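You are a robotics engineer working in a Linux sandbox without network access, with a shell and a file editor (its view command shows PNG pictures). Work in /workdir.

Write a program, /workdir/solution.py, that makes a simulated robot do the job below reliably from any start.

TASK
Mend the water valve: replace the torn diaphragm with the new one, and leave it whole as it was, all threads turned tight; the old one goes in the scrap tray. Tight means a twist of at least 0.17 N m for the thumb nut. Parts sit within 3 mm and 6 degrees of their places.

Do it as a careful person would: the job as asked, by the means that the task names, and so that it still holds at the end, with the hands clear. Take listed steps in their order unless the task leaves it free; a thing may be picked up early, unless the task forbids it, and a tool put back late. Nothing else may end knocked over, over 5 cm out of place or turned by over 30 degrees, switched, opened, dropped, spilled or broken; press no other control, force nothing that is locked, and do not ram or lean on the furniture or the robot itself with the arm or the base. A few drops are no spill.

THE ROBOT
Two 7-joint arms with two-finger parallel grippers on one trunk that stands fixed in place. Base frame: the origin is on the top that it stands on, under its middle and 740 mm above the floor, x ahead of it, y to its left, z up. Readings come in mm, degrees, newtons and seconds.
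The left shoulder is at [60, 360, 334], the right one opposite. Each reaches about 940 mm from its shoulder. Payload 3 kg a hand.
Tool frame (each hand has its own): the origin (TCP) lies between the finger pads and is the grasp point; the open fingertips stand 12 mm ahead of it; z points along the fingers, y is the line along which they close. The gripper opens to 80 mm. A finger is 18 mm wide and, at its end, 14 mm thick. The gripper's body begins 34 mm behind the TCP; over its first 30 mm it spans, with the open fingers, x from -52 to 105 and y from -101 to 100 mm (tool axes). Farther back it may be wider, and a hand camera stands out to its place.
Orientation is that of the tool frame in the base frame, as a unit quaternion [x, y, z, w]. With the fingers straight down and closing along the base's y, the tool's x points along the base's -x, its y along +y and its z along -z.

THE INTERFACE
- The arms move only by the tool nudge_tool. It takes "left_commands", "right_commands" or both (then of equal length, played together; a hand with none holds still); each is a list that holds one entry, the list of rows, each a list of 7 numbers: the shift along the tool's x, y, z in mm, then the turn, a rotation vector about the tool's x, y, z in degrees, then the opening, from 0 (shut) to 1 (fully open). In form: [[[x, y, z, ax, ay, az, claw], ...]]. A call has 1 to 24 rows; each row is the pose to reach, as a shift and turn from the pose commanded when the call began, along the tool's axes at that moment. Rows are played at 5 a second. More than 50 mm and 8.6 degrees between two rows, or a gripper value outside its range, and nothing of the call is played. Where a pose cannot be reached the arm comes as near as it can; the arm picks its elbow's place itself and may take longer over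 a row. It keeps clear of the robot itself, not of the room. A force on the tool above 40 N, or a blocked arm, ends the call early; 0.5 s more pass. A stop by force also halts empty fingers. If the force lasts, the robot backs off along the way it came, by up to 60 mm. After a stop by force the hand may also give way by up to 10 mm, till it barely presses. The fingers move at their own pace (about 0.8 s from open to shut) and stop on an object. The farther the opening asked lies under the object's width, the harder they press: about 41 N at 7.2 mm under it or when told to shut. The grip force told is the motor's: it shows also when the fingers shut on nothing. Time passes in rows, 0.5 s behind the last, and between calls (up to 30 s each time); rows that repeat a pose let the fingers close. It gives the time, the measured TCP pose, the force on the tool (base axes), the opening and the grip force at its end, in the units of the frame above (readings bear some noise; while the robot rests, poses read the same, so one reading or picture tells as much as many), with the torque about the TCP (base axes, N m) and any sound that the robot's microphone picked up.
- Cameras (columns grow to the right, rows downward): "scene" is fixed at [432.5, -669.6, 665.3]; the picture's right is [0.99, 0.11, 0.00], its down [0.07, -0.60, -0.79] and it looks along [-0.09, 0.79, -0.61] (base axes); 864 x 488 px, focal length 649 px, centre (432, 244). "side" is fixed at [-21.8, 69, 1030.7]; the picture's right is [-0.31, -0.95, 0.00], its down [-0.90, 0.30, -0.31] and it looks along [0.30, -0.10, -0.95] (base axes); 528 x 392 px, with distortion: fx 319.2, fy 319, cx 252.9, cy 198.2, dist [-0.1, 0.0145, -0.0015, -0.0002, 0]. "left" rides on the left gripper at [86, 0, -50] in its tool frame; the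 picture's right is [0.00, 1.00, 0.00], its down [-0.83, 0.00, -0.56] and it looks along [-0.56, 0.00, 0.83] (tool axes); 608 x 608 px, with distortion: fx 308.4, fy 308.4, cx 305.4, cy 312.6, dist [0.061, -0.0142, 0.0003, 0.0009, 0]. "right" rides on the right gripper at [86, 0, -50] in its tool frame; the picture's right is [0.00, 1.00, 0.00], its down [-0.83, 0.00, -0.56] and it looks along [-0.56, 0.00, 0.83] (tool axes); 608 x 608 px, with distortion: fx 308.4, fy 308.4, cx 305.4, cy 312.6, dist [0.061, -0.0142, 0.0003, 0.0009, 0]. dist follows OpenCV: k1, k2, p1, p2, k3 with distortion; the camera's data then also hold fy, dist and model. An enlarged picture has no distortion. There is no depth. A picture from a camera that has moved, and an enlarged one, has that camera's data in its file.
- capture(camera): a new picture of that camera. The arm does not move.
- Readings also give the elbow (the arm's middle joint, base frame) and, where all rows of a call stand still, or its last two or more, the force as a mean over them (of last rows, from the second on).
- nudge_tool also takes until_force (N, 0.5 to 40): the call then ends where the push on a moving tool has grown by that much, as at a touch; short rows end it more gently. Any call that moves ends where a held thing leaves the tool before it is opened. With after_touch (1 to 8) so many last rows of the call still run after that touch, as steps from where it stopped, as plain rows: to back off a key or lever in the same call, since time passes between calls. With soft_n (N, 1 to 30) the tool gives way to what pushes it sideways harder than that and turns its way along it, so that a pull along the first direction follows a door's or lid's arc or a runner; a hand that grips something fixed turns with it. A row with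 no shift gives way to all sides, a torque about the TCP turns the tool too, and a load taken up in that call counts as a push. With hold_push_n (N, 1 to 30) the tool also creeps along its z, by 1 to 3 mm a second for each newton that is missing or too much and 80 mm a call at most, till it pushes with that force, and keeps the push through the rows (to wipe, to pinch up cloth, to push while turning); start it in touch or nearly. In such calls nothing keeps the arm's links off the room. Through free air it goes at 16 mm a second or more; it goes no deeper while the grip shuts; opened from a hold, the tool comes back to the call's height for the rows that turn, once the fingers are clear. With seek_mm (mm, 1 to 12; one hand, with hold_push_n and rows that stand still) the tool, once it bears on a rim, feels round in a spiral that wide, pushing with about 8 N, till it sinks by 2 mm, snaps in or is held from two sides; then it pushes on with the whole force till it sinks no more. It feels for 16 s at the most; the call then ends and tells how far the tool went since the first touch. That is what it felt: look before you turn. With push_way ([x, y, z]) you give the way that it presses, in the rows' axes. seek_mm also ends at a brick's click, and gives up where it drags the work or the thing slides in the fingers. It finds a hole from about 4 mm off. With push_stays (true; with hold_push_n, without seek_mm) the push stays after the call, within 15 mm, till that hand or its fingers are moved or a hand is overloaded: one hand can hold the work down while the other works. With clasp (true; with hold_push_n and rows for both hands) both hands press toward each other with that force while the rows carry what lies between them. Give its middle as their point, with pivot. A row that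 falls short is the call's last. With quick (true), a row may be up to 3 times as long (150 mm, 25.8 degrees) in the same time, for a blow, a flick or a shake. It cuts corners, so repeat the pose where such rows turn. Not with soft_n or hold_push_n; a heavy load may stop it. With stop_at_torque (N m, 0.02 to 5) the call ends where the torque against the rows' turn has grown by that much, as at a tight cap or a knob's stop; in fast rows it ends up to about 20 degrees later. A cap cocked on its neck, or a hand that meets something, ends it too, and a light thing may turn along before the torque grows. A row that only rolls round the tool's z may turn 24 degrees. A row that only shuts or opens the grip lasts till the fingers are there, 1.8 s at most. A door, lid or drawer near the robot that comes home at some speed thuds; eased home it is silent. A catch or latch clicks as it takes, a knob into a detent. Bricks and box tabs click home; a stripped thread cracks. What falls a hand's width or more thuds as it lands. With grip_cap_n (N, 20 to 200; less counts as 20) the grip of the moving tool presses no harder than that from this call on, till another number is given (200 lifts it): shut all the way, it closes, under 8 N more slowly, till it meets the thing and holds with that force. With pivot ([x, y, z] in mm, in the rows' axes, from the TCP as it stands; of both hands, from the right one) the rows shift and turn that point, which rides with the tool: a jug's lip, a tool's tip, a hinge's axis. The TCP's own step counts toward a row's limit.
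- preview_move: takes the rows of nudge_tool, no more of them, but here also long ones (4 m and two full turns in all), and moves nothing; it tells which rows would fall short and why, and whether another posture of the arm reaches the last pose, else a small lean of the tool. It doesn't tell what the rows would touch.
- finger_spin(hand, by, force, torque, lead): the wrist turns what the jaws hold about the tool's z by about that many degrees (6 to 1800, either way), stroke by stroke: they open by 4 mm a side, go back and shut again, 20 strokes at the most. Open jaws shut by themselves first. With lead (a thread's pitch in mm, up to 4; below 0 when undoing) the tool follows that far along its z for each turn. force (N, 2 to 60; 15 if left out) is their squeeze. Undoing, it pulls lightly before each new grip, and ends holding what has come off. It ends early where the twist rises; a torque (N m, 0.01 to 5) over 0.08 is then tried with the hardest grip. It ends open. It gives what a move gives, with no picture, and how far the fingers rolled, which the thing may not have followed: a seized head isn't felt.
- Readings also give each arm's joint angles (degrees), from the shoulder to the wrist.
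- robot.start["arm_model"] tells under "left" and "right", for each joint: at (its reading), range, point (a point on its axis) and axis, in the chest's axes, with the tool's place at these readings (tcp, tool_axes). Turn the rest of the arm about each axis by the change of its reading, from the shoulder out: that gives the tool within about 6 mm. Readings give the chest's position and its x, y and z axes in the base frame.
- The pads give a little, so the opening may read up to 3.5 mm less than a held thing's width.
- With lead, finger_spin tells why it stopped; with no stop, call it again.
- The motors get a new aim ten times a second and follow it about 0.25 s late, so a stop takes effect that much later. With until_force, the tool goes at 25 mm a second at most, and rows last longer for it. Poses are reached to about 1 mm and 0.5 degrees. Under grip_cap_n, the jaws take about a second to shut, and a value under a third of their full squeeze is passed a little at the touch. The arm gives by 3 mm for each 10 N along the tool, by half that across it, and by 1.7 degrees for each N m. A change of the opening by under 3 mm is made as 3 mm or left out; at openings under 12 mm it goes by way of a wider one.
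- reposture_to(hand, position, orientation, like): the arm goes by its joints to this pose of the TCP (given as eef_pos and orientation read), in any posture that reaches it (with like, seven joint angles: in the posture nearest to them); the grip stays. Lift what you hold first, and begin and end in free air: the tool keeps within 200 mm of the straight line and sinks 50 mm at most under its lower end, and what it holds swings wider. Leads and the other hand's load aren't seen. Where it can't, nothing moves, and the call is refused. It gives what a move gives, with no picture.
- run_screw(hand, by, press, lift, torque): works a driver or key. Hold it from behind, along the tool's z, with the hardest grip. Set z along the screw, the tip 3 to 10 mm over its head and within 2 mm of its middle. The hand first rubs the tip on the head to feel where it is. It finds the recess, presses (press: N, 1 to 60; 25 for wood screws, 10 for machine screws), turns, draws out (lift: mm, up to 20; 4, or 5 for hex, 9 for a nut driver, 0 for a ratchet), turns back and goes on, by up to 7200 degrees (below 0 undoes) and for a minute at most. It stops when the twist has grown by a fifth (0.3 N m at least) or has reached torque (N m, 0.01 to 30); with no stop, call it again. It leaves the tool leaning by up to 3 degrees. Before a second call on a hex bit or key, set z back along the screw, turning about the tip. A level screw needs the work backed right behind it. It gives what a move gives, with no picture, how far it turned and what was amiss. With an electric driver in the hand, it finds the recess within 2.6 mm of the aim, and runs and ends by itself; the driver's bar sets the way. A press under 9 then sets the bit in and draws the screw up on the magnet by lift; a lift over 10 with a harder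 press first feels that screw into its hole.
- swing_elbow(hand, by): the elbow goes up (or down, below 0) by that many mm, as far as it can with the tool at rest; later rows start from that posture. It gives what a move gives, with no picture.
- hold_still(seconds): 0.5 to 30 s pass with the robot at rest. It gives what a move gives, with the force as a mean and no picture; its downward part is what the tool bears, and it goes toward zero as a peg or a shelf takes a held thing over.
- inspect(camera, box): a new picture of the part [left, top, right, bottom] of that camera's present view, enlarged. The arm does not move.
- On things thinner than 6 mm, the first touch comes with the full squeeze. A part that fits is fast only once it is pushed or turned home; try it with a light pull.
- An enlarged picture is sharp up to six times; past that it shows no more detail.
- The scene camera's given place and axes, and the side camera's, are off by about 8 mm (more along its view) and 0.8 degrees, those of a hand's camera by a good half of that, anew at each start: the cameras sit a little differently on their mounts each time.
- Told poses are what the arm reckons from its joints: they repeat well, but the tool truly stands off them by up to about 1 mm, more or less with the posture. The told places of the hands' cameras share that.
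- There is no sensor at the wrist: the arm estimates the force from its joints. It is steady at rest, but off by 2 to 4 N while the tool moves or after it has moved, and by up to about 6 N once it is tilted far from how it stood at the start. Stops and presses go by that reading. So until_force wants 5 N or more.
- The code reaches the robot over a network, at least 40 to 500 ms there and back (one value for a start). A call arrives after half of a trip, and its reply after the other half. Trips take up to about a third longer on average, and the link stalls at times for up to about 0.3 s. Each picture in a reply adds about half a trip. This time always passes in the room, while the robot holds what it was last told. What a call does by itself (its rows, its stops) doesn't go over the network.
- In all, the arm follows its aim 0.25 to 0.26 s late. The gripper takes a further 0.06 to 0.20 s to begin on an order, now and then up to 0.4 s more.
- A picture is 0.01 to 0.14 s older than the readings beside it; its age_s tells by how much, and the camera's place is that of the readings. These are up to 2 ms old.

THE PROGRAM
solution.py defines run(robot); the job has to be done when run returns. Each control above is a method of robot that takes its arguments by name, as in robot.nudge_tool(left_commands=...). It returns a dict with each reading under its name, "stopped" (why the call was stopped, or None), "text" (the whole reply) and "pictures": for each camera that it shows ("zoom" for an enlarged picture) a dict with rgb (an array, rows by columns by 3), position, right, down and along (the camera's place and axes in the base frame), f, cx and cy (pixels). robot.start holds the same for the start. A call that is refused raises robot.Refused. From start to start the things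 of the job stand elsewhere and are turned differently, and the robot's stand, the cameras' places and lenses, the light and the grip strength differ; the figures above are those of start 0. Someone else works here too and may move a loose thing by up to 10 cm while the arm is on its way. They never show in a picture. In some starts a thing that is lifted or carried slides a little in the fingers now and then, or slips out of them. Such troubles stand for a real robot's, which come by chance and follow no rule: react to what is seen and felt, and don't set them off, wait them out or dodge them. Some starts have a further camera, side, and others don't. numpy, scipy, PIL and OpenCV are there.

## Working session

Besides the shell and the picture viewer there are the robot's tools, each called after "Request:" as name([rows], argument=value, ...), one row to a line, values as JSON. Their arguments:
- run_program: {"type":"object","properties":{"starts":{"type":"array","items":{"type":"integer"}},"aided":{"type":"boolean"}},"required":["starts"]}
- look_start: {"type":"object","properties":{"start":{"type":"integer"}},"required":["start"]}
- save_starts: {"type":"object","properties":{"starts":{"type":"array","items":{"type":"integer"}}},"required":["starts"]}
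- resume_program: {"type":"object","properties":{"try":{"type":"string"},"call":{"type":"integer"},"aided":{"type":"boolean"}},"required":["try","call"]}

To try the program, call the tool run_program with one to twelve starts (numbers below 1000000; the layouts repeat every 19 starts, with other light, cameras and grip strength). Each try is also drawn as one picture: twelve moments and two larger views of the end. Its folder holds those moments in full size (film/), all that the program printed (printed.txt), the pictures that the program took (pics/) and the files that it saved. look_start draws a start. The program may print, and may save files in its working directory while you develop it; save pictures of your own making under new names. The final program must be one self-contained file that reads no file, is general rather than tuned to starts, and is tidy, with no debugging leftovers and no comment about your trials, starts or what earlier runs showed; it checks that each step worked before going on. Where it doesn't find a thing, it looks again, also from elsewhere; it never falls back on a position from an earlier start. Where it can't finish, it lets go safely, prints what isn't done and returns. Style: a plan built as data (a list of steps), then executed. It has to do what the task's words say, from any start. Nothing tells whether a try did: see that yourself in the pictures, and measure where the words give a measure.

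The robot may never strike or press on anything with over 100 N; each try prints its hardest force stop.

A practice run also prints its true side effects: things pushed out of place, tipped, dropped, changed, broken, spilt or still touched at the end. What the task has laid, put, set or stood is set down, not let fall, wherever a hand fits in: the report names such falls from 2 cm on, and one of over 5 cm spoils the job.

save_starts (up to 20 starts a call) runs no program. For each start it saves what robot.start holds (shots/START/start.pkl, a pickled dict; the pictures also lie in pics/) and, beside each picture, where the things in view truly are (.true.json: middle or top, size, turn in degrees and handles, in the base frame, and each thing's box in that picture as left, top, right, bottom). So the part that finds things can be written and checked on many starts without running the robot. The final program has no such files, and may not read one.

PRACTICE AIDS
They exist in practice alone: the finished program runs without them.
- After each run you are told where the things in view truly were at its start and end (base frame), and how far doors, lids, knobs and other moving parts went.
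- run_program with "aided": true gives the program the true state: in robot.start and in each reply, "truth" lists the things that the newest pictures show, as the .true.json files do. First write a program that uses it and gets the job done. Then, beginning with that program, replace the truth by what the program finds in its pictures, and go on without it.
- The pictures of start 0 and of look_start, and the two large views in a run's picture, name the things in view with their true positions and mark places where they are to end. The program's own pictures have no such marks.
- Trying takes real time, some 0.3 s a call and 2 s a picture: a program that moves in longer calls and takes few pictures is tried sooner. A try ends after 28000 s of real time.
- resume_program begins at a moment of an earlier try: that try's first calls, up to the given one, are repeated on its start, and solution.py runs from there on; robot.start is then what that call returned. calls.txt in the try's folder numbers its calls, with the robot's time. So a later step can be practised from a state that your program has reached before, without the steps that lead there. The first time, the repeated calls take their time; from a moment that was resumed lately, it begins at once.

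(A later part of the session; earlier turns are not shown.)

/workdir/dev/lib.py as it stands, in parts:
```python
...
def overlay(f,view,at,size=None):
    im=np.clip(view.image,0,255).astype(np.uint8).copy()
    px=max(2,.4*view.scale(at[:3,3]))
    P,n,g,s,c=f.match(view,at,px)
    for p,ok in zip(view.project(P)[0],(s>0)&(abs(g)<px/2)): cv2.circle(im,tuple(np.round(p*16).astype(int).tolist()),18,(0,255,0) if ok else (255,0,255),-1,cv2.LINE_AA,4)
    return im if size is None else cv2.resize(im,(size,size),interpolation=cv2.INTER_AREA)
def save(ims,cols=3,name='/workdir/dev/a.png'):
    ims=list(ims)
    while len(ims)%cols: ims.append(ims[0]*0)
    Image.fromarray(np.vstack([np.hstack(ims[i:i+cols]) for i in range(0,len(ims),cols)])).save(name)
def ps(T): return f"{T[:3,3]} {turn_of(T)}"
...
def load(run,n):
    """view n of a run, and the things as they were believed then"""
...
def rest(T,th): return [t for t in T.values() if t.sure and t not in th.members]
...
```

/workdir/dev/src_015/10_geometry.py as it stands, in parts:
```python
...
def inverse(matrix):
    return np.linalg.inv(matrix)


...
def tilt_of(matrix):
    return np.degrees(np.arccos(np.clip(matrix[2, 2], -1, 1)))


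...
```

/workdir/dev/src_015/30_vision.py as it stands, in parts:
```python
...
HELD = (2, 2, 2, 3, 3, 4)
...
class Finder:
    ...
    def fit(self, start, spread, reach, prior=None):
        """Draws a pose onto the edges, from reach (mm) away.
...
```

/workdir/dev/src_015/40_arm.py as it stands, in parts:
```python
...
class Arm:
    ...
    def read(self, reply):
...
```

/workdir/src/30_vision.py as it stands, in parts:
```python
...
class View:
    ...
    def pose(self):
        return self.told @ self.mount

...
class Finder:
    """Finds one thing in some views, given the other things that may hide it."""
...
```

```bash
cd /workdir && cat dev/build.py dev/harness.py dev/ev dev/lb dev/lg dev/sub.py dev/lib.py dev/mock.py; ls runs | tail -30
```

```text
import sys,glob,base64,pickle
src=''.join(open(f).read() for f in sorted(glob.glob('/workdir/src/*.py')))
a=dict(x.split('=') for x in sys.argv[1:] if '=' in x)
if 'clean' not in sys.argv:
    res=None
    if 'state' in a:
        raw=open(a['state'],'rb').read(); res=base64.b64encode(raw).decode(); print('resume at call',pickle.loads(raw)['n'])
    src+=f'\nRESUME={res!r}\nSEED={a.get("seed",0)}\nDROPS=dict.fromkeys(["first nut","second nut","cover","push plate","torn diaphragm","new diaphragm"],{a.get("drops",0)})\nSTOP={a.get("stop",0)}\n'+(open(a['extra']).read() if 'extra' in a else '')+open('/workdir/dev/harness.py').read()
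open('/workdir/solution.py','w').write(src); compile(src,'s','exec'); print(src.count('\n'),'lines')

# ======== dev harness
import time as _t, pickle as _p, base64 as _b, traceback as _tb
np.set_printoptions(precision=2,suppress=True,linewidth=220)
def ps(T): return f"{T[:3,3]} {turn_of(T)}"
class _R:
    def __init__(s,r): s.r=r; s.n=0; s.t=0; s.w=_t.time(); s.Refused=r.Refused; s.start=r.start; s.truth=None; s.rng=np.random.default_rng(SEED+int(abs(sum(r.start['left_eef_pos']))*10))
    def drop(s,kw):
        a=s.J[0].arm; key=a and a.name+'_commands'
        if not(DROPS and a and a.load and key in kw and len(kw)==1): return None
        rows=np.array(kw[key][0]); left=DROPS.get(a.load.name,0)
        if length(rows[-1,:3])<60 or left<=0 or s.rng.random()>.6: return None
        DROPS[a.load.name]-=1; k=s.rng.integers(1,len(rows)); rows=rows[:k+2]; rows[k-1:,6]=min(1,(a.width+14)/80); print('INJECT',a.load.name,k,'of',len(kw[key][0]))
        s.r.nudge_tool(**{key:[rows.tolist()]}); s.n+=1
        return s.r.nudge_tool(**{key:[[[0]*7]]})
    def __getattr__(s,name):
        def call(**kw):
            drop=name=='nudge_tool' and s.drop(kw)
            out=drop or getattr(s.r,name)(**kw); s.n+=1; s.t=out.get('time_s',s.t); s.truth=out.get('truth') or s.truth
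            h='left' if 'left_commands' in kw or kw.get('hand')=='left' else 'right'
            o={k:v for k,v in kw.items() if 'commands' not in k and k not in('like','orientation','position','push_way')}
            rows=kw.get(h+'_commands',[[[0]]])[0]
            if name=='preview_move':
                if 'every row' not in out['text']: print(f'   #{s.n} preview',out['text'][:400].replace('\n',' '))
            elif h+'_eef_pos' in out:
                R=Rotation.from_quat(out[h+'_orientation']).as_matrix()
                print(f"   #{s.n} t{s.t} {name[:5]} {h[0]} n{len(rows)} {np.round(rows[-1],1).tolist()} {o or ''} -> {out[h+'_eef_pos']} yaw {np.degrees(np.arctan2(-R[1,0],-R[0,0])):.1f} lean {np.degrees(np.arccos(min(1,-R[2,2]))):.1f} w {out[h+'_width']} g {out[h+'_grip_force']} F {out[h+'_contact_force']} Tz {out[h+'_ft_torque'][2]} q {np.round(out[h+'_joint angles']).astype(int).tolist()} {(out['stopped'] or '')[:60]}",*[l for l in out['text'].split('\n') if not l.startswith(('left_','right_','chest','time_s','stopped'))])
            return out
        return call
_run=run
def run(robot):
    R=_R(robot); LOG=[]
    near=Finder.near
    def mynear(f,guess,*a,**k):
        t=_t.time(); f.depth=getattr(f,'depth',0)+1; s=near(f,guess,*a,**k); f.depth-=1
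        if f.depth: return s
        print(f'  see#{R.n} {f.thing.name}{"*" if isinstance(f.thing,Group) else ""}: {ps(s.pose)} moved {s.pose[:3,3]-guess[:3,3]} sup {s.support:.2f} view {s.in_view:.2f} merit {s.merit:.2f} ({_t.time()-t:.1f}s)')
        return s
    Finder.near=mynear
    scan=Bench.scan
    def myscan(j,thing,point,reach,height):
        t=_t.time(); k=len(LOG); s=scan(j,thing,point,reach,height); c=apply(s.pose,thing.middle)
        tr=[(np.round(x['centre']).tolist(),x.get('tilt')) for x in R.truth or [] if thing.name.split()[-1] in x['name'] and (thing.name.split()[-1]!='diaphragm' or thing.name==x['name'])]
        print(f"SCAN {thing.name}|{[e['n'] for e in LOG[k:]]}|{np.round(point).tolist()}|{reach}| -> {np.round(c)} tilt {tilt_of(s.pose):.0f} merit {s.merit:.2f} truth {min(tr,key=lambda x:length(x[0]-c),default=None)} ({_t.time()-t:.0f}s)")
        return s
    Bench.scan=myscan
    view=Arm.view
    def myview(a,*x):
        v=view(a,*x)
        LOG.append(dict(n=R.n,arm=a.name,pose=a.pose,width=a.width,mount=a.mount,white=a.white,load=a.load and a.load.name,things={t.name:(t.pose,t.sure,getattr(t,'seated',None)) for t in J[0].things},zoom=bool(x),truth=R.truth,squash=a.load and a.load.squash))
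        _p.dump(LOG,open('views.pkl','wb'))
        return v
    Arm.view=myview
    J=R.J=[]; init=Job.__init__
    def myinit(j,r):
        if RESUME:
            st=_p.loads(_b.b64decode(RESUME)); now=robot.start; R.start=st['start']; R.n=st['n']
            for p in R.start['pictures'].values(): p['rgb']=np.zeros((608,608,3),np.uint8)
        init(j,r); J.append(j)
        if RESUME:
            N={t.name:t for t in j.things}
            for t in j.things: t.pose,t.sure,t.seated=st['things'][t.name]
            for k,a in j.arms.items():
                a.__dict__.update(st['arms'][k]); a.load=N.get(a.load); a.read(now)
            j.arm=j.arms.get(st['arm']); j.__dict__.update(st.get('more',{})); del PLAN[:st['step']]; K[0]=st['step']
        if STOP: del PLAN[STOP-K[0]:]
    Job.__init__=myinit
    global take_step
    ts=take_step; K=[0]
    def take_step(j,step):
        print(f'== STEP {K[0]} {describe(step)} call {R.n} t {R.t} wall {_t.time()-R.w:.0f}')
        start={k:v for k,v in R.start.items() if k!='pictures'}; start['pictures']={h:{k:v for k,v in R.start['pictures'][h].items() if k!='rgb'} for h in('left','right')}
        _p.dump(dict(start=start,n=R.n,step=K[0],arm=j.arm and j.arm.name,things={t.name:(t.pose,t.sure,getattr(t,'seated',None)) for t in j.things},
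            arms={k:dict(load=a.load and a.load.name,grip=a.grip,load_width=a.load_width,opening=a.opening,mount=a.mount,white=a.white) for k,a in j.arms.items()}),open(f'state{K[0]}.pkl','wb'))
        K[0]+=1
        return ts(j,step)
    try: _run(R)
    except Exception: print(_tb.format_exc())
    print(f'END call {R.n} t {R.t} wall {_t.time()-R.w:.0f}'); print('\n'*3200+f'last step {K[0]-1}'*0)
#!/bin/bash
# events of all starts of a run
for d in runs/$1_start${2:-*}; do echo "--- ${d#runs/}"; grep -E '^([a-zA-Z])' $d/printed.txt | sed -E 's/Not done.*//; s/  +/ /g; s/\.0//g; s/\. / /g; s/\.\]/]/g' | cut -c1-${3:-170}; done
#!/bin/bash
# brief log of calls from..to
dev/lg $1 . 500 | awk -v a=$2 -v b=$3 '{ if (match($0,/#[0-9]+/)) n=substr($0,RSTART+1,RLENGTH-1)+0; if (n>=a && n<=b) print }' | sed -E "s/nudge //; s/ Tz [-0-9.]+//; s/ g [0-9.]+//; s/ t[0-9.]+ / /; s/(left|right) hand would fall short: [^(]*//; s/stopped in //; s/\((left|right) hand\)://; s/\{'grip_cap_n': 200\} //; s/-?0\.0,/0/g; s/,//g; s/ \([0-9.]+s\)//; s/ merit.*//" | cut -c1-${4:-170}
#!/bin/bash
# brief log: dev/lg run [pattern]
grep -v '^ *last step' runs/$1/printed.txt | sed -E 's/ +(left|right) joints allow.*//; s/  +/ /g' | grep -E "${2:-.}" | cut -c1-${3:-200}
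def sub(p,*pairs):
    p='/workdir/src/'+p; s=open(p).read()
    for a,b in zip(pairs[::2],pairs[1::2]):
        assert a in s,a
        s=s.replace(a,b)
    open(p,'w').write(s)
def cut(p,a,b,new):
    p='/workdir/src/'+p; s=open(p).read(); i=s.index(a); j=s.index(b,i) if b else len(s)
    open(p,'w').write(s[:i]+new+s[j:])
import glob,pickle,time,json,sys
from PIL import Image
exec(''.join(open(f).read() for f in sorted(glob.glob('/workdir/src/*.py'))))
np.set_printoptions(precision=2,suppress=True,linewidth=200)
def overlay(f,view,at,size=None):
    im=np.clip(view.image,0,255).astype(np.uint8).copy()
    px=max(2,.4*view.scale(at[:3,3]))
    P,n,g,s,c=f.match(view,at,px)
    for p,ok in zip(view.project(P)[0],(s>0)&(abs(g)<px/2)): cv2.circle(im,tuple(np.round(p*16).astype(int).tolist()),18,(0,255,0) if ok else (255,0,255),-1,cv2.LINE_AA,4)
    return im if size is None else cv2.resize(im,(size,size),interpolation=cv2.INTER_AREA)
def save(ims,cols=3,name='/workdir/dev/a.png'):
    ims=list(ims)
    while len(ims)%cols: ims.append(ims[0]*0)
    Image.fromarray(np.vstack([np.hstack(ims[i:i+cols]) for i in range(0,len(ims),cols)])).save(name)
def ps(T): return f"{T[:3,3]} {turn_of(T)}"
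def sh(tag,s): print(tag,ps(s.pose),'sup %.2f view %.2f'%(s.support,s.in_view))
def load(run,n):
    """view n of a run, and the things as they were believed then"""
    e=[e for e in pickle.load(open(f'/workdir/runs/{run}/views.pkl','rb'))]
    fs=[f for f in sorted(glob.glob(f'/workdir/runs/{run}/pics/*.png')) if '/000_' not in f][-len(e):]
    i=[x['n'] for x in e].index(n); e=e[i]; p=json.load(open(fs[i][:-3]+'json')); p['rgb']=np.array(Image.open(fs[i]).convert('RGB'))
    v=View(p,e['mount'],e['white'],[Thing('f',fingers(e['width'])+[HAND_BODY],pose=e['pose'])]); v.e=e; v.file=fs[i]
    T={t.name:t for t in [valve_body(),valve_frame(),leaflet(),scrap_tray(),valve_cover(),thumb_nut("first nut",-52),thumb_nut("second nut",52),push_plate(),diaphragm("torn diaphragm","grey",True),diaphragm("new diaphragm","red",False)]}
    for k,t in T.items(): t.pose,t.sure,t.seated=e['things'][k]
    T['robot']=robot_body([(60,360,334),(60,-360,334)]); T['robot'].sure=True
    return v,T
def rest(T,th): return [t for t in T.values() if t.sure and t not in th.members]
def valve(T): return Group([T['valve body']]+[t for t in T.values() if getattr(t,'seated',0)])
exec(open('/workdir/dev/lib.py').read())
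def layout(s):
    d={}
    for f in glob.glob(f'/workdir/shots/{s}/pics/*.true.json'):
        for t in json.load(open(f))['things']: d[t['name']]=t
    return {'valve body':pose(d['valve cover']['centre'][:2]+[46.5]),'new diaphragm':pose(d['new diaphragm']['centre'][:2]+[0]),
      'scrap tray':pose(d['cal scrap']['top'][:2]+[0],(0,0,d['cal scrap']['yaw'])),'leaflet':pose(d['leaflet']['centre'][:2]+[0],(0,0,d['leaflet']['yaw']))}
class Mock:
    class Refused(Exception): pass
    def __init__(s,k):
        s.start=pickle.load(open(f'/workdir/shots/{k}/start.pkl','rb')); s.r=dict(s.start); s.k={h:Arm(s,h) for h in('left','right')}; s.rows=0; s.calls=0; s.w=24
    def put(s,h,T):
        global JOINT_MARGINS
        m=JOINT_MARGINS; JOINT_MARGINS=m*0; q=s.k[h].posture(T); JOINT_MARGINS=m
        if q is None: print('   !! unreachable',h,ps(T))
        else: s.r[h+'_joint angles']=q
        s.k[h].pose=T; s.r[h+'_eef_pos']=T[:3,3]; s.r[h+'_orientation']=Rotation.from_matrix(T[:3,:3]).as_quat(); s.calls+=1
    def nudge_tool(s,left_commands=None,right_commands=None,**kw):
        h='left' if left_commands else 'right'; rows=np.array((left_commands or right_commands)[0]); assert len(rows)<=24,len(rows)
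        P=[pose()]+[pose(r[:3],r[3:6]) for r in rows]
        for a,b in zip(P,P[1:]):
            d=inverse(a)@b; t=turn_of(d); assert length(d[:3,3])<50 and (length(t)<8.6 or length(t[:2])<.01 and abs(t[2])<24),(d,t)
        s.rows+=len(rows); s.put(h,s.k[h].pose@P[-1]); s.r[h+'_width']=max(rows[-1,6]*80,s.w-1); s.r['stopped']='t' if 'stop_at_torque' in kw else None
        return dict(s.r)
    def finger_spin(s,**kw): return dict(s.r,stopped='rose to the torque')
    def preview_move(s,**kw): return {'text':'every row is in reach'}
    def reposture_to(s,hand,position,orientation,like):
        s.put(hand,pose(position,Rotation.from_quat(orientation).as_rotvec(degrees=True))); s.rows+=12; return dict(s.r)
import types
Arm.view=lambda a,*x:types.SimpleNamespace(pose=a.pose@a.mount,told=a.pose)
def find(j,thing,*a,**k):
    if not list(thing.members)[0].sure and thing.name in L: j.note(thing,Sighting(L.pop(thing.name)),0)
    elif isinstance(thing,Part) and thing is not j.arm.load:
        if thing.pose[2,3]<0: thing.pose=raised(thing.pose,8)
        elif length(j.offset(thing)[:2,3])<1 and j.offset(thing)[2,3]<thing.thread-2 and j.offset(thing)[2,3]>thing.thread-4: thing.pose=j.body.pose@pose(thing.seat+thing.thread*UP)
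    return True
Bench.find=find
g0=Job.grip
def grip(j,part,width):
    M.w=width
    if part.thread and part.seated: part.pose=raised(part.pose,6.3)
    g0(j,part,width)
Job.grip=grip
r0=Arm.roll
def roll(a,angle,*x):
    J_=JJ[0]
    d=min(J_.things[2].distance(apply(a.pose@pose(turn=t*UP),PALM)).min() for t in np.linspace(0,angle,15)) if J_.things[2].sure else min(LF.distance(apply(a.pose@pose(turn=t*UP),PALM)).min() for t in np.linspace(0,angle,15))
    D.append(d); return r0(a,angle,*x)
Arm.roll=roll
i0=Job.__init__
def init(j,r): i0(j,r); JJ[:]=[j]
Job.__init__=init; JJ=[]
a0=Job.approach
def approach(j,part,ch):
    t=time.time(); c=a0(j,part,ch)
    OUT.append(f"{part.name[:5]}:"+('NONE' if c is None else f"{j.arm.name[0]}({c.tool[0,3]:.0f},{c.tool[1,3]:.0f})y{yaw_of(c.tool@hand_down((0,0,0))):.0f}"+(f" LEAN{180-tilt_of(c.tool):.0f}" if tilt_of(c.tool)<178 else ''))+(f' SLOW{time.time()-t:.0f}' if time.time()-t>2 else ''))
    return c
Job.approach=approach
if __name__=='__main__':
  for k in map(int,sys.argv[1:]):
    L=layout(k); M=Mock(k); OUT=[]; D=[]; LF=leaflet(); LF.pose=L['leaflet']; t=time.time(); run(M); print(k,'rows',M.rows,'calls',M.calls,'cpu %.0f gap %.0f'%(time.time()-t,min(D)),' '.join(OUT),flush=True)
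010_start17
010_start2
010_start4
010_start5
010_start6
011_start5
012_start2
012_start4
013_start2
013_start4
014_start0
014_start10
014_start13
014_start17
014_start2
014_start5
014_start6
014_start9
015_start19
015_start20
015_start22
015_start26
015_start27
015_start28
015_start29
015_start30
015_start32
015_start33
015_start36
015_start37
```

```bash
cd /workdir && dev/ev 015 19 200; grep -n "STEP 1[23]" runs/015_start19/printed.txt
```

```text
--- 015_start19
SCAN new diaphragm|[319, 323, 328]|[231, 361, 20]|130| -> [227 364 8] tilt 0 merit 0.84 truth ([227, 363, 8], 0) (23s)
fit new diaphragm: the new diaphragm has to be gripped anew
fit new diaphragm: the new diaphragm does not sit in its place
fit first nut: the first nut does not sit in its place
The valve is mended.
END call 831 t 1448.1 wall 2496
201:== STEP 12 fit new diaphragm call 205 t 448.8 wall 808
507:== STEP 13 fit push plate call 508 t 848.4 wall 1471
```

```bash
cd /workdir && dev/lb 015_start19 205 275 190
```

```text
 see#205 torn diaphragm: [ 244.82 -141.42 4.78] [0.05 0.15 5.26] moved [-0.99 0.74 -1.47] sup 0.81 view 1.00
== STEP 12 fit new diaphragm call 205 t 448.8 wall 808
 #207 l n20 [36.8 -136.8 -283.7 -0.6 1.4 -72.5 0.3] -> [279.9 0.7 344.8] yaw -103.6 lean 0.2 w 21.1 F [0 -1.8 0.2] q [68 -23 -9 140 -4 62 -42]
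 #208 repos l n1 [0] {'hand': 'left'} -> [449.7 410.3 345.0] yaw -37.7 lean 0.2 w 21.1 F [1.2 -1.7 1.4] q [-7 -28 -1 145 0 63 -45] 
 #209 repos l n1 [0] {'hand': 'left'} -> [119.7 729.7 344.8] yaw 35.7 lean 0.1 w 21.1 F [1.9 0.4 0.7] q [-81 -32 0 148 0 64 -45] 
 #210 repos r n1 [0] {'hand': 'right'} -> [450.2 -409.8 344.7] yaw 37.6 lean 0.1 w 32.0 F [-0.2 -1.3 -0.6] q [-7 -28 0 145 0 63 -45] 
 #211 repos r n1 [0] {'hand': 'right'} -> [280 0.3 344.9] yaw 103.5 lean 0.0 w 32.0 F [1.5 -0.5 -0.7] q [59 -22 0 140 0 62 -45] 
 #212 preview (row 9: the arm would meet the other arm; short by 9.0 mm and 1.0 degrees; no clear posture reaches the last pose from here; it does with the tool turned by [11.0 -11.0 -2.0] d
 #213 preview (row 9: the arm would meet the other arm; short by 3.0 mm and 0.0 degrees; no clear posture reaches the last pose from here; it does with the tool turned by [-7.0 13.0 2.0] deg
 #214 preview (row 9: the arm would meet the other arm; short by 8.0 mm and 1.0 degrees; no clear posture reaches the last pose from here; it does with the tool turned by [11.0 -11.0 -2.0] d
 #215 preview (row 9: the arm would meet the other arm; short by 19.0 mm and 2.0 degrees; no clear posture reaches the last pose from here; it does with the tool turned by [11.0 -11.0 -2.0] 
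 #216 preview (row 9: the arm would meet the other arm; short by 28.0 mm and 2.0 degrees; another posture of the arm reaches the last pose)
 #217 preview (row 9: the arm would meet the other arm; short by 28.0 mm and 2.0 degrees; another posture of the arm reaches the last pose)
 #218 preview (row 10: the arm would meet the other arm; short by 15.0 mm and 3.0 degrees; another posture of the arm reaches the last pose)
 #219 preview (row 10: the arm would meet the other arm; short by 266.0 mm and 0.0 degrees; another posture of the arm reaches the last pose)
 #220 preview (row 10: the arm would meet the other arm; short by 268.0 mm and 0.0 degrees; another posture of the arm reaches the last pose)
 #221 preview (row 10: the arm would meet the other arm; short by 266.0 mm and 0.0 degrees; another posture of the arm reaches the last pose)
 #222 preview (row 10: the arm would meet the other arm; short by 261.0 mm and 0.0 degrees; another posture of the arm reaches the last pose)
 #223 preview (row 10: the arm would meet the other arm; short by 258.0 mm and 0.0 degrees; another posture of the arm reaches the last pose)
 #224 preview (row 9: the arm would meet the other arm; short by 5.0 mm and 0.0 degrees; another posture of the arm reaches the last pose)
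 #225 preview (row 9: the arm would meet the other arm; short by 5.0 mm and 0.0 degrees; another posture of the arm reaches the last pose)
 #226 preview (row 13: the arm would meet the other arm; short by 9.0 mm and 4.0 degrees; no clear posture reaches the last pose from here; it does with the tool turned by [0 15.0 0.0] degre
 #227 preview (row 15: the arm would meet the other arm; short by 14.0 mm and 8.0 degrees; no clear posture reaches the last pose from here; it does with the tool turned by [4.0 14.0 0.0] de
 #229 r n19 [-246.4 65.9 285.1 -3.0 -20.9 -16.3 0.4] -> [157.8 223.9 60.0] yaw 120.2 lean 21.1 w 32.0 F [1.1 -0.6 -0.9] q [66 32 16 125 36 10 -76]
 see#230 new diaphragm: [150.7 238.68 0.64] [0.06 0.05 0. ] moved [ 0.85 -0.71 0.64] sup 0.92 view 1.00
 #231 r n1 [0 0 0 0 0 0 0.3] -> [158.1 223.8 59.9] yaw 120.2 lean 21.1 w 25.0 F [1.1 -1.2 -0.8] q [66 32 16 125 36 10 -76]
 #232 r n1 [0.4 -1.0 9.3 0 0.1 0.2 0.3] -> [157.6 227.2 50.7] yaw 120.2 lean 21.0 w 25.0 F [0.3 -0.2 -0.3] q [66 34 16 124 35 9 -76]
 #233 r n12 [0.1 0.3 29.5 -0.1 0 0.2 0.3] {'until_force': 10} -> [151.6 235.9 23.9] yaw 119.6 lean 21.0 w 25.0 F [0.4 -1.0 -0.5] q [67 39 16 121 35 7 -76]
 #234 r n1 [0.3 -0.6 0.7 0.1 0 -0.3 0.3] -> [152.5 236.5 22.9] yaw 119.6 lean 21.0 w 25.0 F [0.4 -1.1 -0.9] q [67 39 16 121 35 7 -76]
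 #235 r n1 [0 0.5 -0.2 0.1 0 -0.3 0.3] -> [151.9 236.1 22.9] yaw 120.2 lean 21.0 w 25.0 F [0.5 -1.2 -0.1] q [67 39 16 121 35 7 -76]
 #236 r n1 [0 0 0 0 0 0 0.0] -> [151.8 236.0 22.9] yaw 120.4 lean 21.1 w 9.4 F [0.1 -1.3 -0.6] q [67 39 16 121 35 6 -76]
 #237 r n17 [-14.4 -0.2 -37.3 0 0 0 0.0] {'until_force': 15} -> [152.4 235.7 62.4] yaw 120.4 lean 21.1 w 9.4 F [0.9 0.3 -0.9] q [69 33 14 123 35 11 -75]
 #239 r n22 [179.8 23.9 -90.7 -22.1 0.1 -56.2 0.0] -> [233.3 51.0 83.0] yaw -179.5 lean 21.1 w 9.4 F [-0.6 0.3 -0.3] q [47 16 16 140 23 37 -138]
 see#240 valve body*: [229.77 50.84 46.82] [-0.44 -0.01 0.19] moved [-0.19 0.04 -0.01] sup 0.71 view 0.85
 see#241 new diaphragm: [234.54 51.58 62.42] [-0.69 -0.74 60.52] moved [4.1 0.39 1.69] sup 0.51 view 0.81
 see#241 new diaphragm: [237.13 50.93 63.31] [-1.1 -1.44 60.95] moved [ 6.69 -0.26 2.57] sup 0.56 view 0.84
 #242 r n2 [-1.5 -0.1 14.9 -0.2 -1.7 0.1 0.0] -> [226.5 50.7 69.3] yaw -179.6 lean 22.9 w 9.4 F [1.3 -0.3 -0.1] q [46 19 17 139 24 37 -140]
 #243 r n1 [-0.1 -0.3 -0.3 0 0.1 -0.1 0.0] -> [226.4 50.7 69.4] yaw -179.5 lean 22.7 w 9.4 F [1.3 0 0.1] q [46 19 17 139 24 37 -140]
 #244 r n1 [0 -0.3 -0.2 0 -0.1 0 0.0] -> [225.9 51.8 70.3] yaw -179.5 lean 22.7 w 9.4 F [0.8 0.1 -0.6] q [46 19 17 139 24 37 -140]
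 #245 r n1 [0.8 0.8 0.4 0 -0.1 0 0.0] -> [226.4 50.5 69.3] yaw -179.6 lean 22.7 w 9.4 F [1.1 0 -0.5] q [46 19 17 139 24 37 -140]
 see#246 valve body*: [229.8 50.52 46.59] [-0.43 0.1 0.24] moved [ 0.03 -0.32 -0.23] sup 0.61 view 0.84
 see#247 new diaphragm: [230.62 50.55 49.37] [-0.07 0.38 61.16] moved [ 0.96 0.21 -0.14] sup 0.55 view 0.86
 see#247 new diaphragm: [230.62 50.54 49.37] [-0.06 0.37 61.24] moved [ 0.95 0.21 -0.14] sup 0.55 view 0.86
 #248 r n1 [-0.9 -0.1 0.1 -0.2 0.2 0.1 0.0] -> [226.4 50.6 69.4] yaw -179.5 lean 22.7 w 9.4 F [1.2 -0.1 -0.4] q [46 19 17 139 24 37 -140]
 #249 r n1 [-0.8 0 0.2 -0.2 0.2 0.2 0.0] -> [224.8 51.0 69.1] yaw -179.7 lean 22.4 w 9.4 F [1.8 -0.1 -0.7] q [47 19 16 139 24 37 -139]
 #250 r n1 [0.5 0.4 -0.6 0.2 -0.2 0 0.0] -> [225.6 50.2 70.2] yaw -179.7 lean 22.4 w 9.4 F [1.0 -0.1 -0.7] q [46 19 16 139 24 37 -139]
 #251 r n1 [0.2 -0.4 0.7 0.2 -0.2 0 0.0] -> [225.6 50.5 69.5] yaw -179.5 lean 22.7 w 9.4 F [0.2 0.8 -1.2] q [46 19 17 139 24 37 -140]
 #252 r n4 [3.8 0 9.2 0 0 0 0.0] {'until_force': 6} -> [226.2 50.7 67.1] yaw -179.7 lean 22.9 w 9.4 F [0.9 -0.2 -1.3] q [46 19 17 139 24 37 -140] row 3  the force on the tool changed
 #253 r n10 [0 0 0 0 0 0 0.0] {'hold_push_n': 8 'soft_n': 2} -> [226.3 50.7 67.1] yaw -179.7 lean 22.9 w 9.4 F [0.6 0 6.0] q [46 19 17 139 24 37 -140]
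 #254 r n1 [-1.6 0.2 -1.9 0.1 0.1 -0.1 0.0] -> [226.0 50.9 67.1] yaw -179.7 lean 22.9 w 9.4 F [3.1 -0.8 1.3] q [46 19 17 139 24 37 -140]
 see#255 valve body*: [229.68 50.94 46.65] [-0.77 0.12 0.21] moved [-0.12 0.42 0.06] sup 0.63 view 0.84
 see#256 new diaphragm: [229.56 50.86 47.09] [ 0.86 3.06 60.97] moved [-0.62 -0.05 -0.07] sup 0.54 view 0.85
 see#256 new diaphragm: [229.44 50.85 47.47] [ 1.29 3.78 61.27] moved [-0.75 -0.05 0.31] sup 0.58 view 0.85
 #257 r n1 [-1.6 -0.1 -1.4 0 3.6 0 0.0] -> [224.3 50.9 68.5] yaw -179.7 lean 19.2 w 9.4 F [2.7 -0.7 2.2] q [48 18 16 141 22 33 -136]
 #258 r n1 [0.5 -0.1 -0.7 0.1 0 -0.1 0.0] -> [224.2 50.8 68.5] yaw -179.6 lean 19.2 w 9.4 F [1.3 -0.2 -0.3] q [48 18 16 141 22 33 -136]
 #259 r n1 [0.6 -0.2 -0.8 0 0 -0.1 0.0] -> [225.6 50.9 68.3] yaw -179.6 lean 19.2 w 9.4 F [0.9 0 -1.2] q [48 18 16 141 22 33 -136]
 #260 r n1 [-0.8 -0.1 -0.5 0 0 -0.1 0.0] -> [224.8 51.4 69.8] yaw -179.6 lean 19.2 w 9.4 F [0.7 -0.3 -1.7] q [48 18 16 141 22 34 -136]
 see#261 valve body*: [229.65 51.2 46.6 ] [-0.94 0.07 0.21] moved [-0.03 0.26 -0.05] sup 0.68 view 0.84
 see#262 new diaphragm: [222.64 49.08 47.55] [-0.8 2.12 62.88] moved [-6.83 -2.28 -2.88] sup 0.49 view 0.78
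 see#262 new diaphragm: [229.28 51.53 50.43] [-0.24 0.85 61.38] moved [-0.19 0.17 0. ] sup 0.54 view 0.85
 #263 r n1 [0.5 0.2 0.8 -0.3 0.5 0.1 0.0] -> [225.2 51.0 68.6] yaw -179.2 lean 18.5 w 9.4 F [0.6 -0.4 -1.0] q [48 18 16 141 21 33 -136]
 #264 r n1 [-0.3 -0.2 -0.3 -0.1 -0.2 0.5 0.0] -> [225.4 51.0 68.5] yaw -179.8 lean 18.9 w 9.4 F [0.2 -0.6 -0.7] q [48 18 16 141 21 33 -136]
 #265 r n1 [-0.5 -0.2 -0.3 0 0.2 -0.1 0.0] -> [224.7 51.6 69.4] yaw -179.8 lean 18.9 w 9.4 F [0.3 -0.7 -0.6] q [48 18 16 141 21 34 -136]
 #266 r n1 [0.4 0.4 0.4 0 0.2 -0.1 0.0] -> [225.2 51.0 69.6] yaw -179.8 lean 18.9 w 9.4 F [0 0.1 -0.2] q [48 18 16 141 21 34 -136]
 #267 r n5 [3.2 0 9.5 0 0 0 0.0] {'until_force': 6} -> [224.6 50.6 67.9] yaw -179.8 lean 18.7 w 9.4 F [0.9 -0.3 -0.4] q [48 18 16 141 21 33 -135] row 3  the force on the tool changed
 #268 r n10 [0 0 0 0 0 0 0.0] {'hold_push_n': 8 'seek_mm': 2} -> [224.8 50.5 66.4] yaw -177.3 lean 18.5 w 9.6 F [-1.0 2.5 5.6] q [45 19 19 141 19 32 -136]
 #269 r n1 [-0.6 -0.5 -3.2 0.2 -0.4 2.4 0.0] -> [224.2 49.9 66.6] yaw 179.4 lean 18.8 w 9.6 F [0.8 0.5 -0.6] q [45 18 18 141 19 33 -133]
 see#270 valve body*: [229.44 50.96 46.75] [-0.96 0.11 0.11] moved [-0.21 -0.24 0.14] sup 0.63 view 0.85
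 see#271 new diaphragm: [228.11 49.81 47.91] [-0.77 2.72 60.04] moved [-0.73 0.18 0.64] sup 0.45 view 0.85
 see#271 new diaphragm: [227.7 49.76 47.8 ] [-0.06 3.55 60.51] moved [-1.14 0.12 0.54] sup 0.47 view 0.85
 #272 r n1 [-0.2 -1.1 -2.6 0.7 0 -0.2 0.0] -> [225.1 50.6 69.6] yaw 179.1 lean 18.8 w 9.8 F [0.5 -0.8 -1.5] q [45 18 19 141 20 33 -134]
 #273 r n1 [-0.1 -0.5 0.6 -0.2 0 -0.4 0.0] -> [224.1 51.4 69.4] yaw 179.7 lean 18.8 w 9.8 F [0.3 -0.7 -1.7] q [45 18 19 141 20 33 -134]
 #274 r n1 [0.8 0.3 0.1 0 0 0.1 0.0] -> [225.7 51.1 68.2] yaw 179.7 lean 18.8 w 9.6 F [0.5 -0.3 -1.4] q [45 18 19 141 20 33 -134]
 #275 r n1 [-1.1 0.1 -0.5 0 0 0.1 0.0] -> [224.8 50.6 69.4] yaw 179.7 lean 18.8 w 9.6 F [0.8 0 -1.1] q [45 18 19 141 20 33 -134]
```

```bash
cd /workdir && cat > dev/t6.py <<'E'
exec(open('/workdir/dev/lib.py').read())
ims=[]
for n in (241,247,256):
    v,T=load('015_start19',n); th=T['new diaphragm']; th.squash=v.e['squash']
    f=Finder(th,[v],rest(T,th))
    tr=[x for x in v.e['truth'] if x['name']=='new diaphragm']
    print(n,ps(th.pose),tr)
    ims.append(overlay(f,v,th.pose,600))
save(ims)
E
python dev/t6.py
```

```text
241 [230.44  51.19  60.74] [-0.42  0.29 60.32] [{'name': 'new diaphragm', 'centre': [230.0, 50.0, 68.0], 'size': [65.0, 65.0, 16.0], 'yaw': 148.0, 'tilt': 0, 'foot_top_z': [60.0, 77.0]}]
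247 [229.67  50.34  49.51] [-0.46  0.18 60.88] [{'name': 'new diaphragm', 'centre': [223.0, 50.0, 55.0], 'size': [65.0, 65.0, 16.0], 'yaw': 148.0, 'tilt': 2, 'foot_top_z': [45.0, 64.0]}]
256 [230.18  50.91  47.16] [-0.1   0.53 61.27] [{'name': 'new diaphragm', 'centre': [223.0, 51.0, 53.0], 'size': [65.0, 65.0, 16.0], 'yaw': 149.0, 'tilt': 6, 'foot_top_z': [40.0, 65.0]}]
```

View /workdir/dev/a.png

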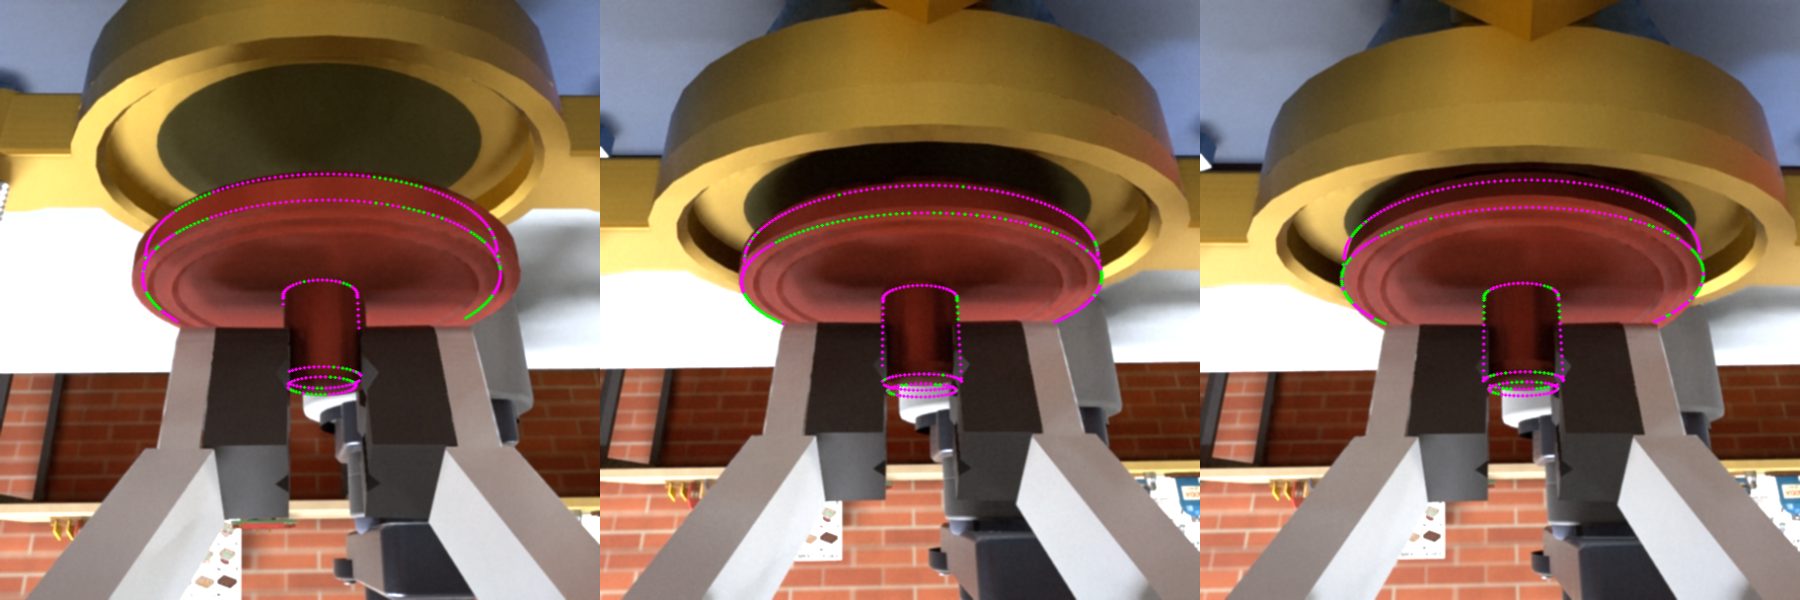

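```bash
cd /workdir && cat > dev/t6.py <<'E'
exec(open('/workdir/dev/lib.py').read())
for run in sorted(glob.glob('/workdir/runs/01[45]_start*')):
    run=run.split('/')[-1]
    E=[e for e in pickle.load(open(f'/workdir/runs/{run}/views.pkl','rb')) if e['load'] and 'diaphragm' in e['load']]
    txt=open(f'/workdir/runs/{run}/printed.txt').read(); done=set()
    for e in E:
        if f"see#{e['n']} {e['load']}" not in txt or (e['load'],round(e['width'])) in done: continue
        done.add((e['load'],round(e['width'])))
        v,T=load(run,e['n']); th=T[e['load']]; grip=inverse(e['pose'])@th.pose
        f=Finder(th,[v],rest(T,th)); res=[]
        t=time.time()
        for s in np.arange(.7,1.01,.02):
            th.squash=inverse(grip)@np.diag([1,s,1,1])@grip
            res.append((f.fit(th.pose,HELD,2),s))
        b,s=max(res,key=lambda r:r[0].merit)
        print(run[4:],e['n'],e['load'][:4],'w',e['width'],'lean %.0f'%(180-tilt_of(grip)),'model %.2f best %.2f sup %.2f'%(np.linalg.det(e['squash']),s,b.support),b.pose[:3,3]-th.pose[:3,3],' '.join('%d'%(r[0].support*100) for r in res),'%.1fs'%(time.time()-t))
E
python dev/t6.py
```

```text
start2 254 torn w 10.4 lean 0 model 0.83 best 0.84 sup 0.72 [-0.37 -0.19 -0.65] 41 39 45 47 46 57 71 72 54 34 28 26 25 22 21 20 0.4s
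start2 325 new  w 10.4 lean 0 model 0.83 best 0.84 sup 0.78 [-0.8  -0.01 -0.38] 40 40 48 45 47 57 76 78 55 35 32 27 25 23 21 20 0.4s
start5 269 torn w 10.4 lean 0 model 0.83 best 0.84 sup 0.89 [ 0.13 -0.51 -0.32] 43 43 49 46 47 59 69 89 62 51 32 31 30 29 28 25 0.3s
start5 374 new  w 10.0 lean 35 model 0.80 best 0.84 sup 0.78 [ 0.7   0.17 -1.04] 46 48 49 59 54 63 77 77 51 47 41 37 34 29 27 24 0.3s
start19 197 torn w 10.2 lean 0 model 0.81 best 0.82 sup 0.72 [0.46 0.03 0.57] 36 39 46 45 45 57 72 72 44 35 28 27 26 23 22 20 0.4s
start19 241 new  w 9.4 lean 21 model 0.76 best 0.82 sup 0.85 [ 0.1  -0.57  0.29] 42 41 44 49 63 66 84 74 51 36 30 27 23 22 21 21 0.4s
start19 271 new  w 9.6 lean 19 model 0.76 best 0.78 sup 0.42 [-2.94  0.03 -0.57] 37 36 40 40 42 30 21 18 17 15 13 13 12 11 10 9 0.5s
start20 196 torn w 10.2 lean 0 model 0.81 best 0.82 sup 0.77 [ 0.11 -0.22  0.83] 31 38 38 47 43 61 76 71 46 32 16 15 15 13 14 12 0.4s
start20 235 new  w 10.2 lean 14 model 0.81 best 0.84 sup 0.80 [-0.87  0.53 -0.02] 35 37 42 46 54 58 72 80 60 50 30 26 22 21 20 19 0.4s
start22 201 torn w 10.3 lean 0 model 0.82 best 0.84 sup 0.75 [-1.02 -0.19 -0.58] 42 40 42 49 51 62 74 75 49 37 32 30 27 26 25 22 0.5s
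start22 247 new  w 10.3 lean 7 model 0.81 best 0.82 sup 0.85 [0.61 0.28 0.43] 37 39 43 45 44 62 84 72 55 44 31 28 25 22 21 19 0.4s
start26 227 torn w 10.4 lean 1 model 0.83 best 0.84 sup 0.81 [-0.59 -0.11 -0.25] 37 38 40 44 47 61 75 80 50 37 32 30 27 25 23 21 0.4s
start26 256 new  w 10.4 lean 0 model 0.83 best 0.84 sup 0.86 [0.78 0.07 0.52] 38 40 41 45 53 51 77 86 74 39 32 29 26 24 23 21 0.4s
start27 187 torn w 10.1 lean 1 model 0.81 best 0.82 sup 0.81 [ 0.63 -0.21  0.7 ] 37 40 43 48 47 59 80 76 56 34 32 29 27 28 26 25 0.4s
start27 214 new  w 10.1 lean 0 model 0.81 best 0.82 sup 0.81 [ 1.38 -0.16  0.51] 40 40 47 47 51 67 81 80 61 35 28 23 22 21 20 17 0.4s
start28 209 torn w 10.4 lean 0 model 0.83 best 0.84 sup 0.86 [-0.47  0.04  0.03] 29 33 41 39 45 45 74 86 60 40 33 30 28 24 21 21 0.4s
start28 239 new  w 10.4 lean 14 model 0.83 best 0.84 sup 0.85 [-0.27 -0.11  0.34] 28 31 37 39 46 56 77 85 74 38 28 25 21 20 19 17 0.4s
start29 206 torn w 10.3 lean 1 model 0.82 best 0.84 sup 0.75 [-0.23  0.14 -0.57] 35 35 44 44 47 45 73 75 56 34 29 26 24 22 23 21 0.5s
start29 283 new  w 9.9 lean 21 model 0.78 best 0.84 sup 0.76 [-1.22 -0.1   0.05] 32 36 47 32 49 62 72 75 62 25 19 23 21 19 18 18 0.4s
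start30 191 torn w 10.3 lean 0 model 0.82 best 0.84 sup 0.82 [-0.42  0.31 -0.17] 32 36 42 42 45 58 77 82 59 35 35 31 30 28 26 24 0.5s
start30 221 new  w 10.1 lean 14 model 0.82 best 0.84 sup 0.88 [-0.58  0.6   0.06] 37 40 46 49 44 64 77 88 64 56 36 30 27 26 24 23 0.4s
start32 198 torn w 10.4 lean 1 model 0.83 best 0.84 sup 0.76 [-0.8   0.12 -0.7 ] 33 36 48 47 49 57 75 76 47 36 29 26 24 22 22 21 0.4s
start32 224 new  w 10.4 lean 14 model 0.83 best 0.84 sup 0.80 [ 0.27  0.43 -0.42] 45 48 49 51 58 67 79 80 59 41 34 30 28 26 24 24 0.4s
start33 208 torn w 10.4 lean 0 model 0.83 best 0.84 sup 0.84 [-0.45  0.21 -0.32] 34 36 44 41 46 58 74 84 61 41 33 29 30 29 28 27 0.4s
start33 238 new  w 10.4 lean 0 model 0.83 best 0.84 sup 0.83 [ 0.01 -0.14  0.12] 39 39 44 39 50 53 73 83 63 37 31 26 24 23 22 22 0.4s
start36 199 torn w 10.6 lean 0 model 0.84 best 0.84 sup 0.84 [-0.07  0.1  -0.32] 38 38 45 44 47 46 75 83 60 43 35 33 29 25 23 24 0.4s
start36 223 new  w 9.9 lean 28 model 0.79 best 0.86 sup 0.42 [ 1.57 -0.03  0.3 ] 23 21 32 40 26 38 27 40 41 31 31 22 21 17 15 13 0.4s
start37 202 torn w 10.1 lean 0 model 0.81 best 0.82 sup 0.81 [0.68 0.18 0.99] 38 40 44 50 59 64 81 79 63 42 36 33 30 29 27 25 0.4s
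start37 248 new  w 10.3 lean 7 model 0.82 best 0.84 sup 0.85 [-0.41  0.13 -0.54] 32 34 42 36 49 48 76 84 65 38 31 25 25 21 20 17 0.4s
```

```bash
cd /workdir && for s in 19 20 22 26 27 28 29 30 32 33 36 37; do echo -n "$s: "; grep -oE ' w (9|10)\.[0-9] g [0-9.]+' runs/015_start$s/printed.txt | awk '{w+=$2;g+=$4;n++} END{print w/n,g/n}'; done; dev/lb 015_start36 221 236 170
```

```text
19: 9.7699 44.9874
20: 10.2 46.8964
22: 10.2182 44.0773
26: 10.4 36.1179
27: 10.1 45
28: 10.4 34.0524
29: 9.83939 40.0061
30: 10.2 38.95
32: 10.4 44.0636
33: 10.4 36.0588
36: 10.0259 34.9185
37: 10.2286 47.0357
 #221 l n24 [131.1 68.4 -90.7 -63.6 -1.4 -119.6 0.0] -> [277.7 -47.2 80.6] yaw -29.4 lean 28.1 w 9.9 F [-0.8 -2.8 0.3] q [95 24 -16 150 52 -19 -1]
 see#222 valve body*: [279.95 -48.33 46.8 ] [-1.11 0.08 0.36] moved [-0.27 0.61 0.36] sup 0.64 view 0.84
 see#223 new diaphragm: [275.58 -46.13 61.14] [ 0.96 0.89 135.19] moved [-4.97 3.66 2.28] sup 0.67 view 0.84
 #224 l n2 [1.4 0.5 12.1 0.2 -1.1 -0.1 0.0] -> [281.2 -48.8 69.5] yaw -29.2 lean 29.1 w 9.9 F [-1.1 -1.9 0.9] q [90 26 -12 150 48 -22 2]
 #225 l n1 [-0.5 0 0.5 0.1 -0.1 0.1 0.0] -> [282.2 -49.3 68.8] yaw -29.2 lean 29.7 w 9.9 F [-1.1 -1.4 0.7] q [90 26 -11 150 47 -23 3]
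 #226 l n1 [0.2 0 -0.7 0 0.4 0.1 0.0] -> [281.8 -48.9 69.8] yaw -29.2 lean 29.1 w 9.9 F [-0.3 -1.6 -0.7] q [90 26 -12 150 48 -22 2]
 #227 l n1 [0.2 -0.2 0.5 0.1 -0.1 0.1 0.0] -> [281.6 -49.0 68.7] yaw -29.3 lean 29.1 w 9.9 F [-0.7 -1.8 -0.5] q [90 26 -12 150 48 -22 3]
 see#228 valve body*: [279.93 -48.57 46.78] [-1.15 0.13 0.26] moved [-0.02 -0.24 -0.03] sup 0.61 view 0.85
 see#229 new diaphragm: [279.84 -48.43 48.96] [ -0.23 1.35 134.89] moved [ 0.08 -0.29 -0.25] sup 0.62 view 0.84
 see#229 new diaphragm: [279.85 -48.41 48.95] [ -0.24 1.39 135.05] moved [ 0.08 -0.28 -0.25] sup 0.66 view 0.84
 #230 l n1 [-0.5 -0.1 -0.7 0 -0.1 0 0.0] -> [281.6 -49.0 69.9] yaw -29.3 lean 29.1 w 9.9 F [-0.5 -2.2 -1.2] q [90 26 -12 150 48 -22 2]
 #231 l n1 [0.1 0 0.4 0 -0.1 0 0.0] -> [281.6 -49.0 69.7] yaw -29.2 lean 29.7 w 9.9 F [0 -2.1 -0.5] q [90 26 -12 150 47 -23 3]
 #232 l n4 [4.9 0 8.7 0 0 0 0.0] {'until_force': 6} -> [281.4 -49.2 67.5] yaw -29.2 lean 29.7 w 9.9 F [-0.6 -2.0 1.5] q [89 27 -11 150 47 -23 3] row 3  the force on the t
 #233 l n10 [0 0 0 0 0 0 0.0] {'hold_push_n': 8 'soft_n': 2} -> [280.9 -49.2 65.9] yaw -29.1 lean 30.0 w 9.9 F [-1.1 -0.8 9.8] q [89 27 -11 150 47 -24 4]
 #234 l n1 [-2.3 0.4 -3.0 0 0.4 0.1 0.0] -> [281.8 -49.2 67.4] yaw -29.2 lean 29.5 w 9.9 F [-1.0 -2.0 -0.1] q [90 27 -11 150 47 -23 3]
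 see#235 valve body*: [279.94 -48.44 46.79] [-1.15 0.13 0.17] moved [0.01 0.14 0.01] sup 0.65 view 0.86
 see#236 new diaphragm: [281.5 -49.41 46.47] [ -2.67 1.46 135.62] moved [ 1.35 -0.71 -1.17] sup 0.51 view 0.83
 see#236 new diaphragm: [281.18 -48.63 47.6 ] [ -4.78 3.32 142.18] moved [ 1.02 0.07 -0.04] sup 0.63 view 0.84
```

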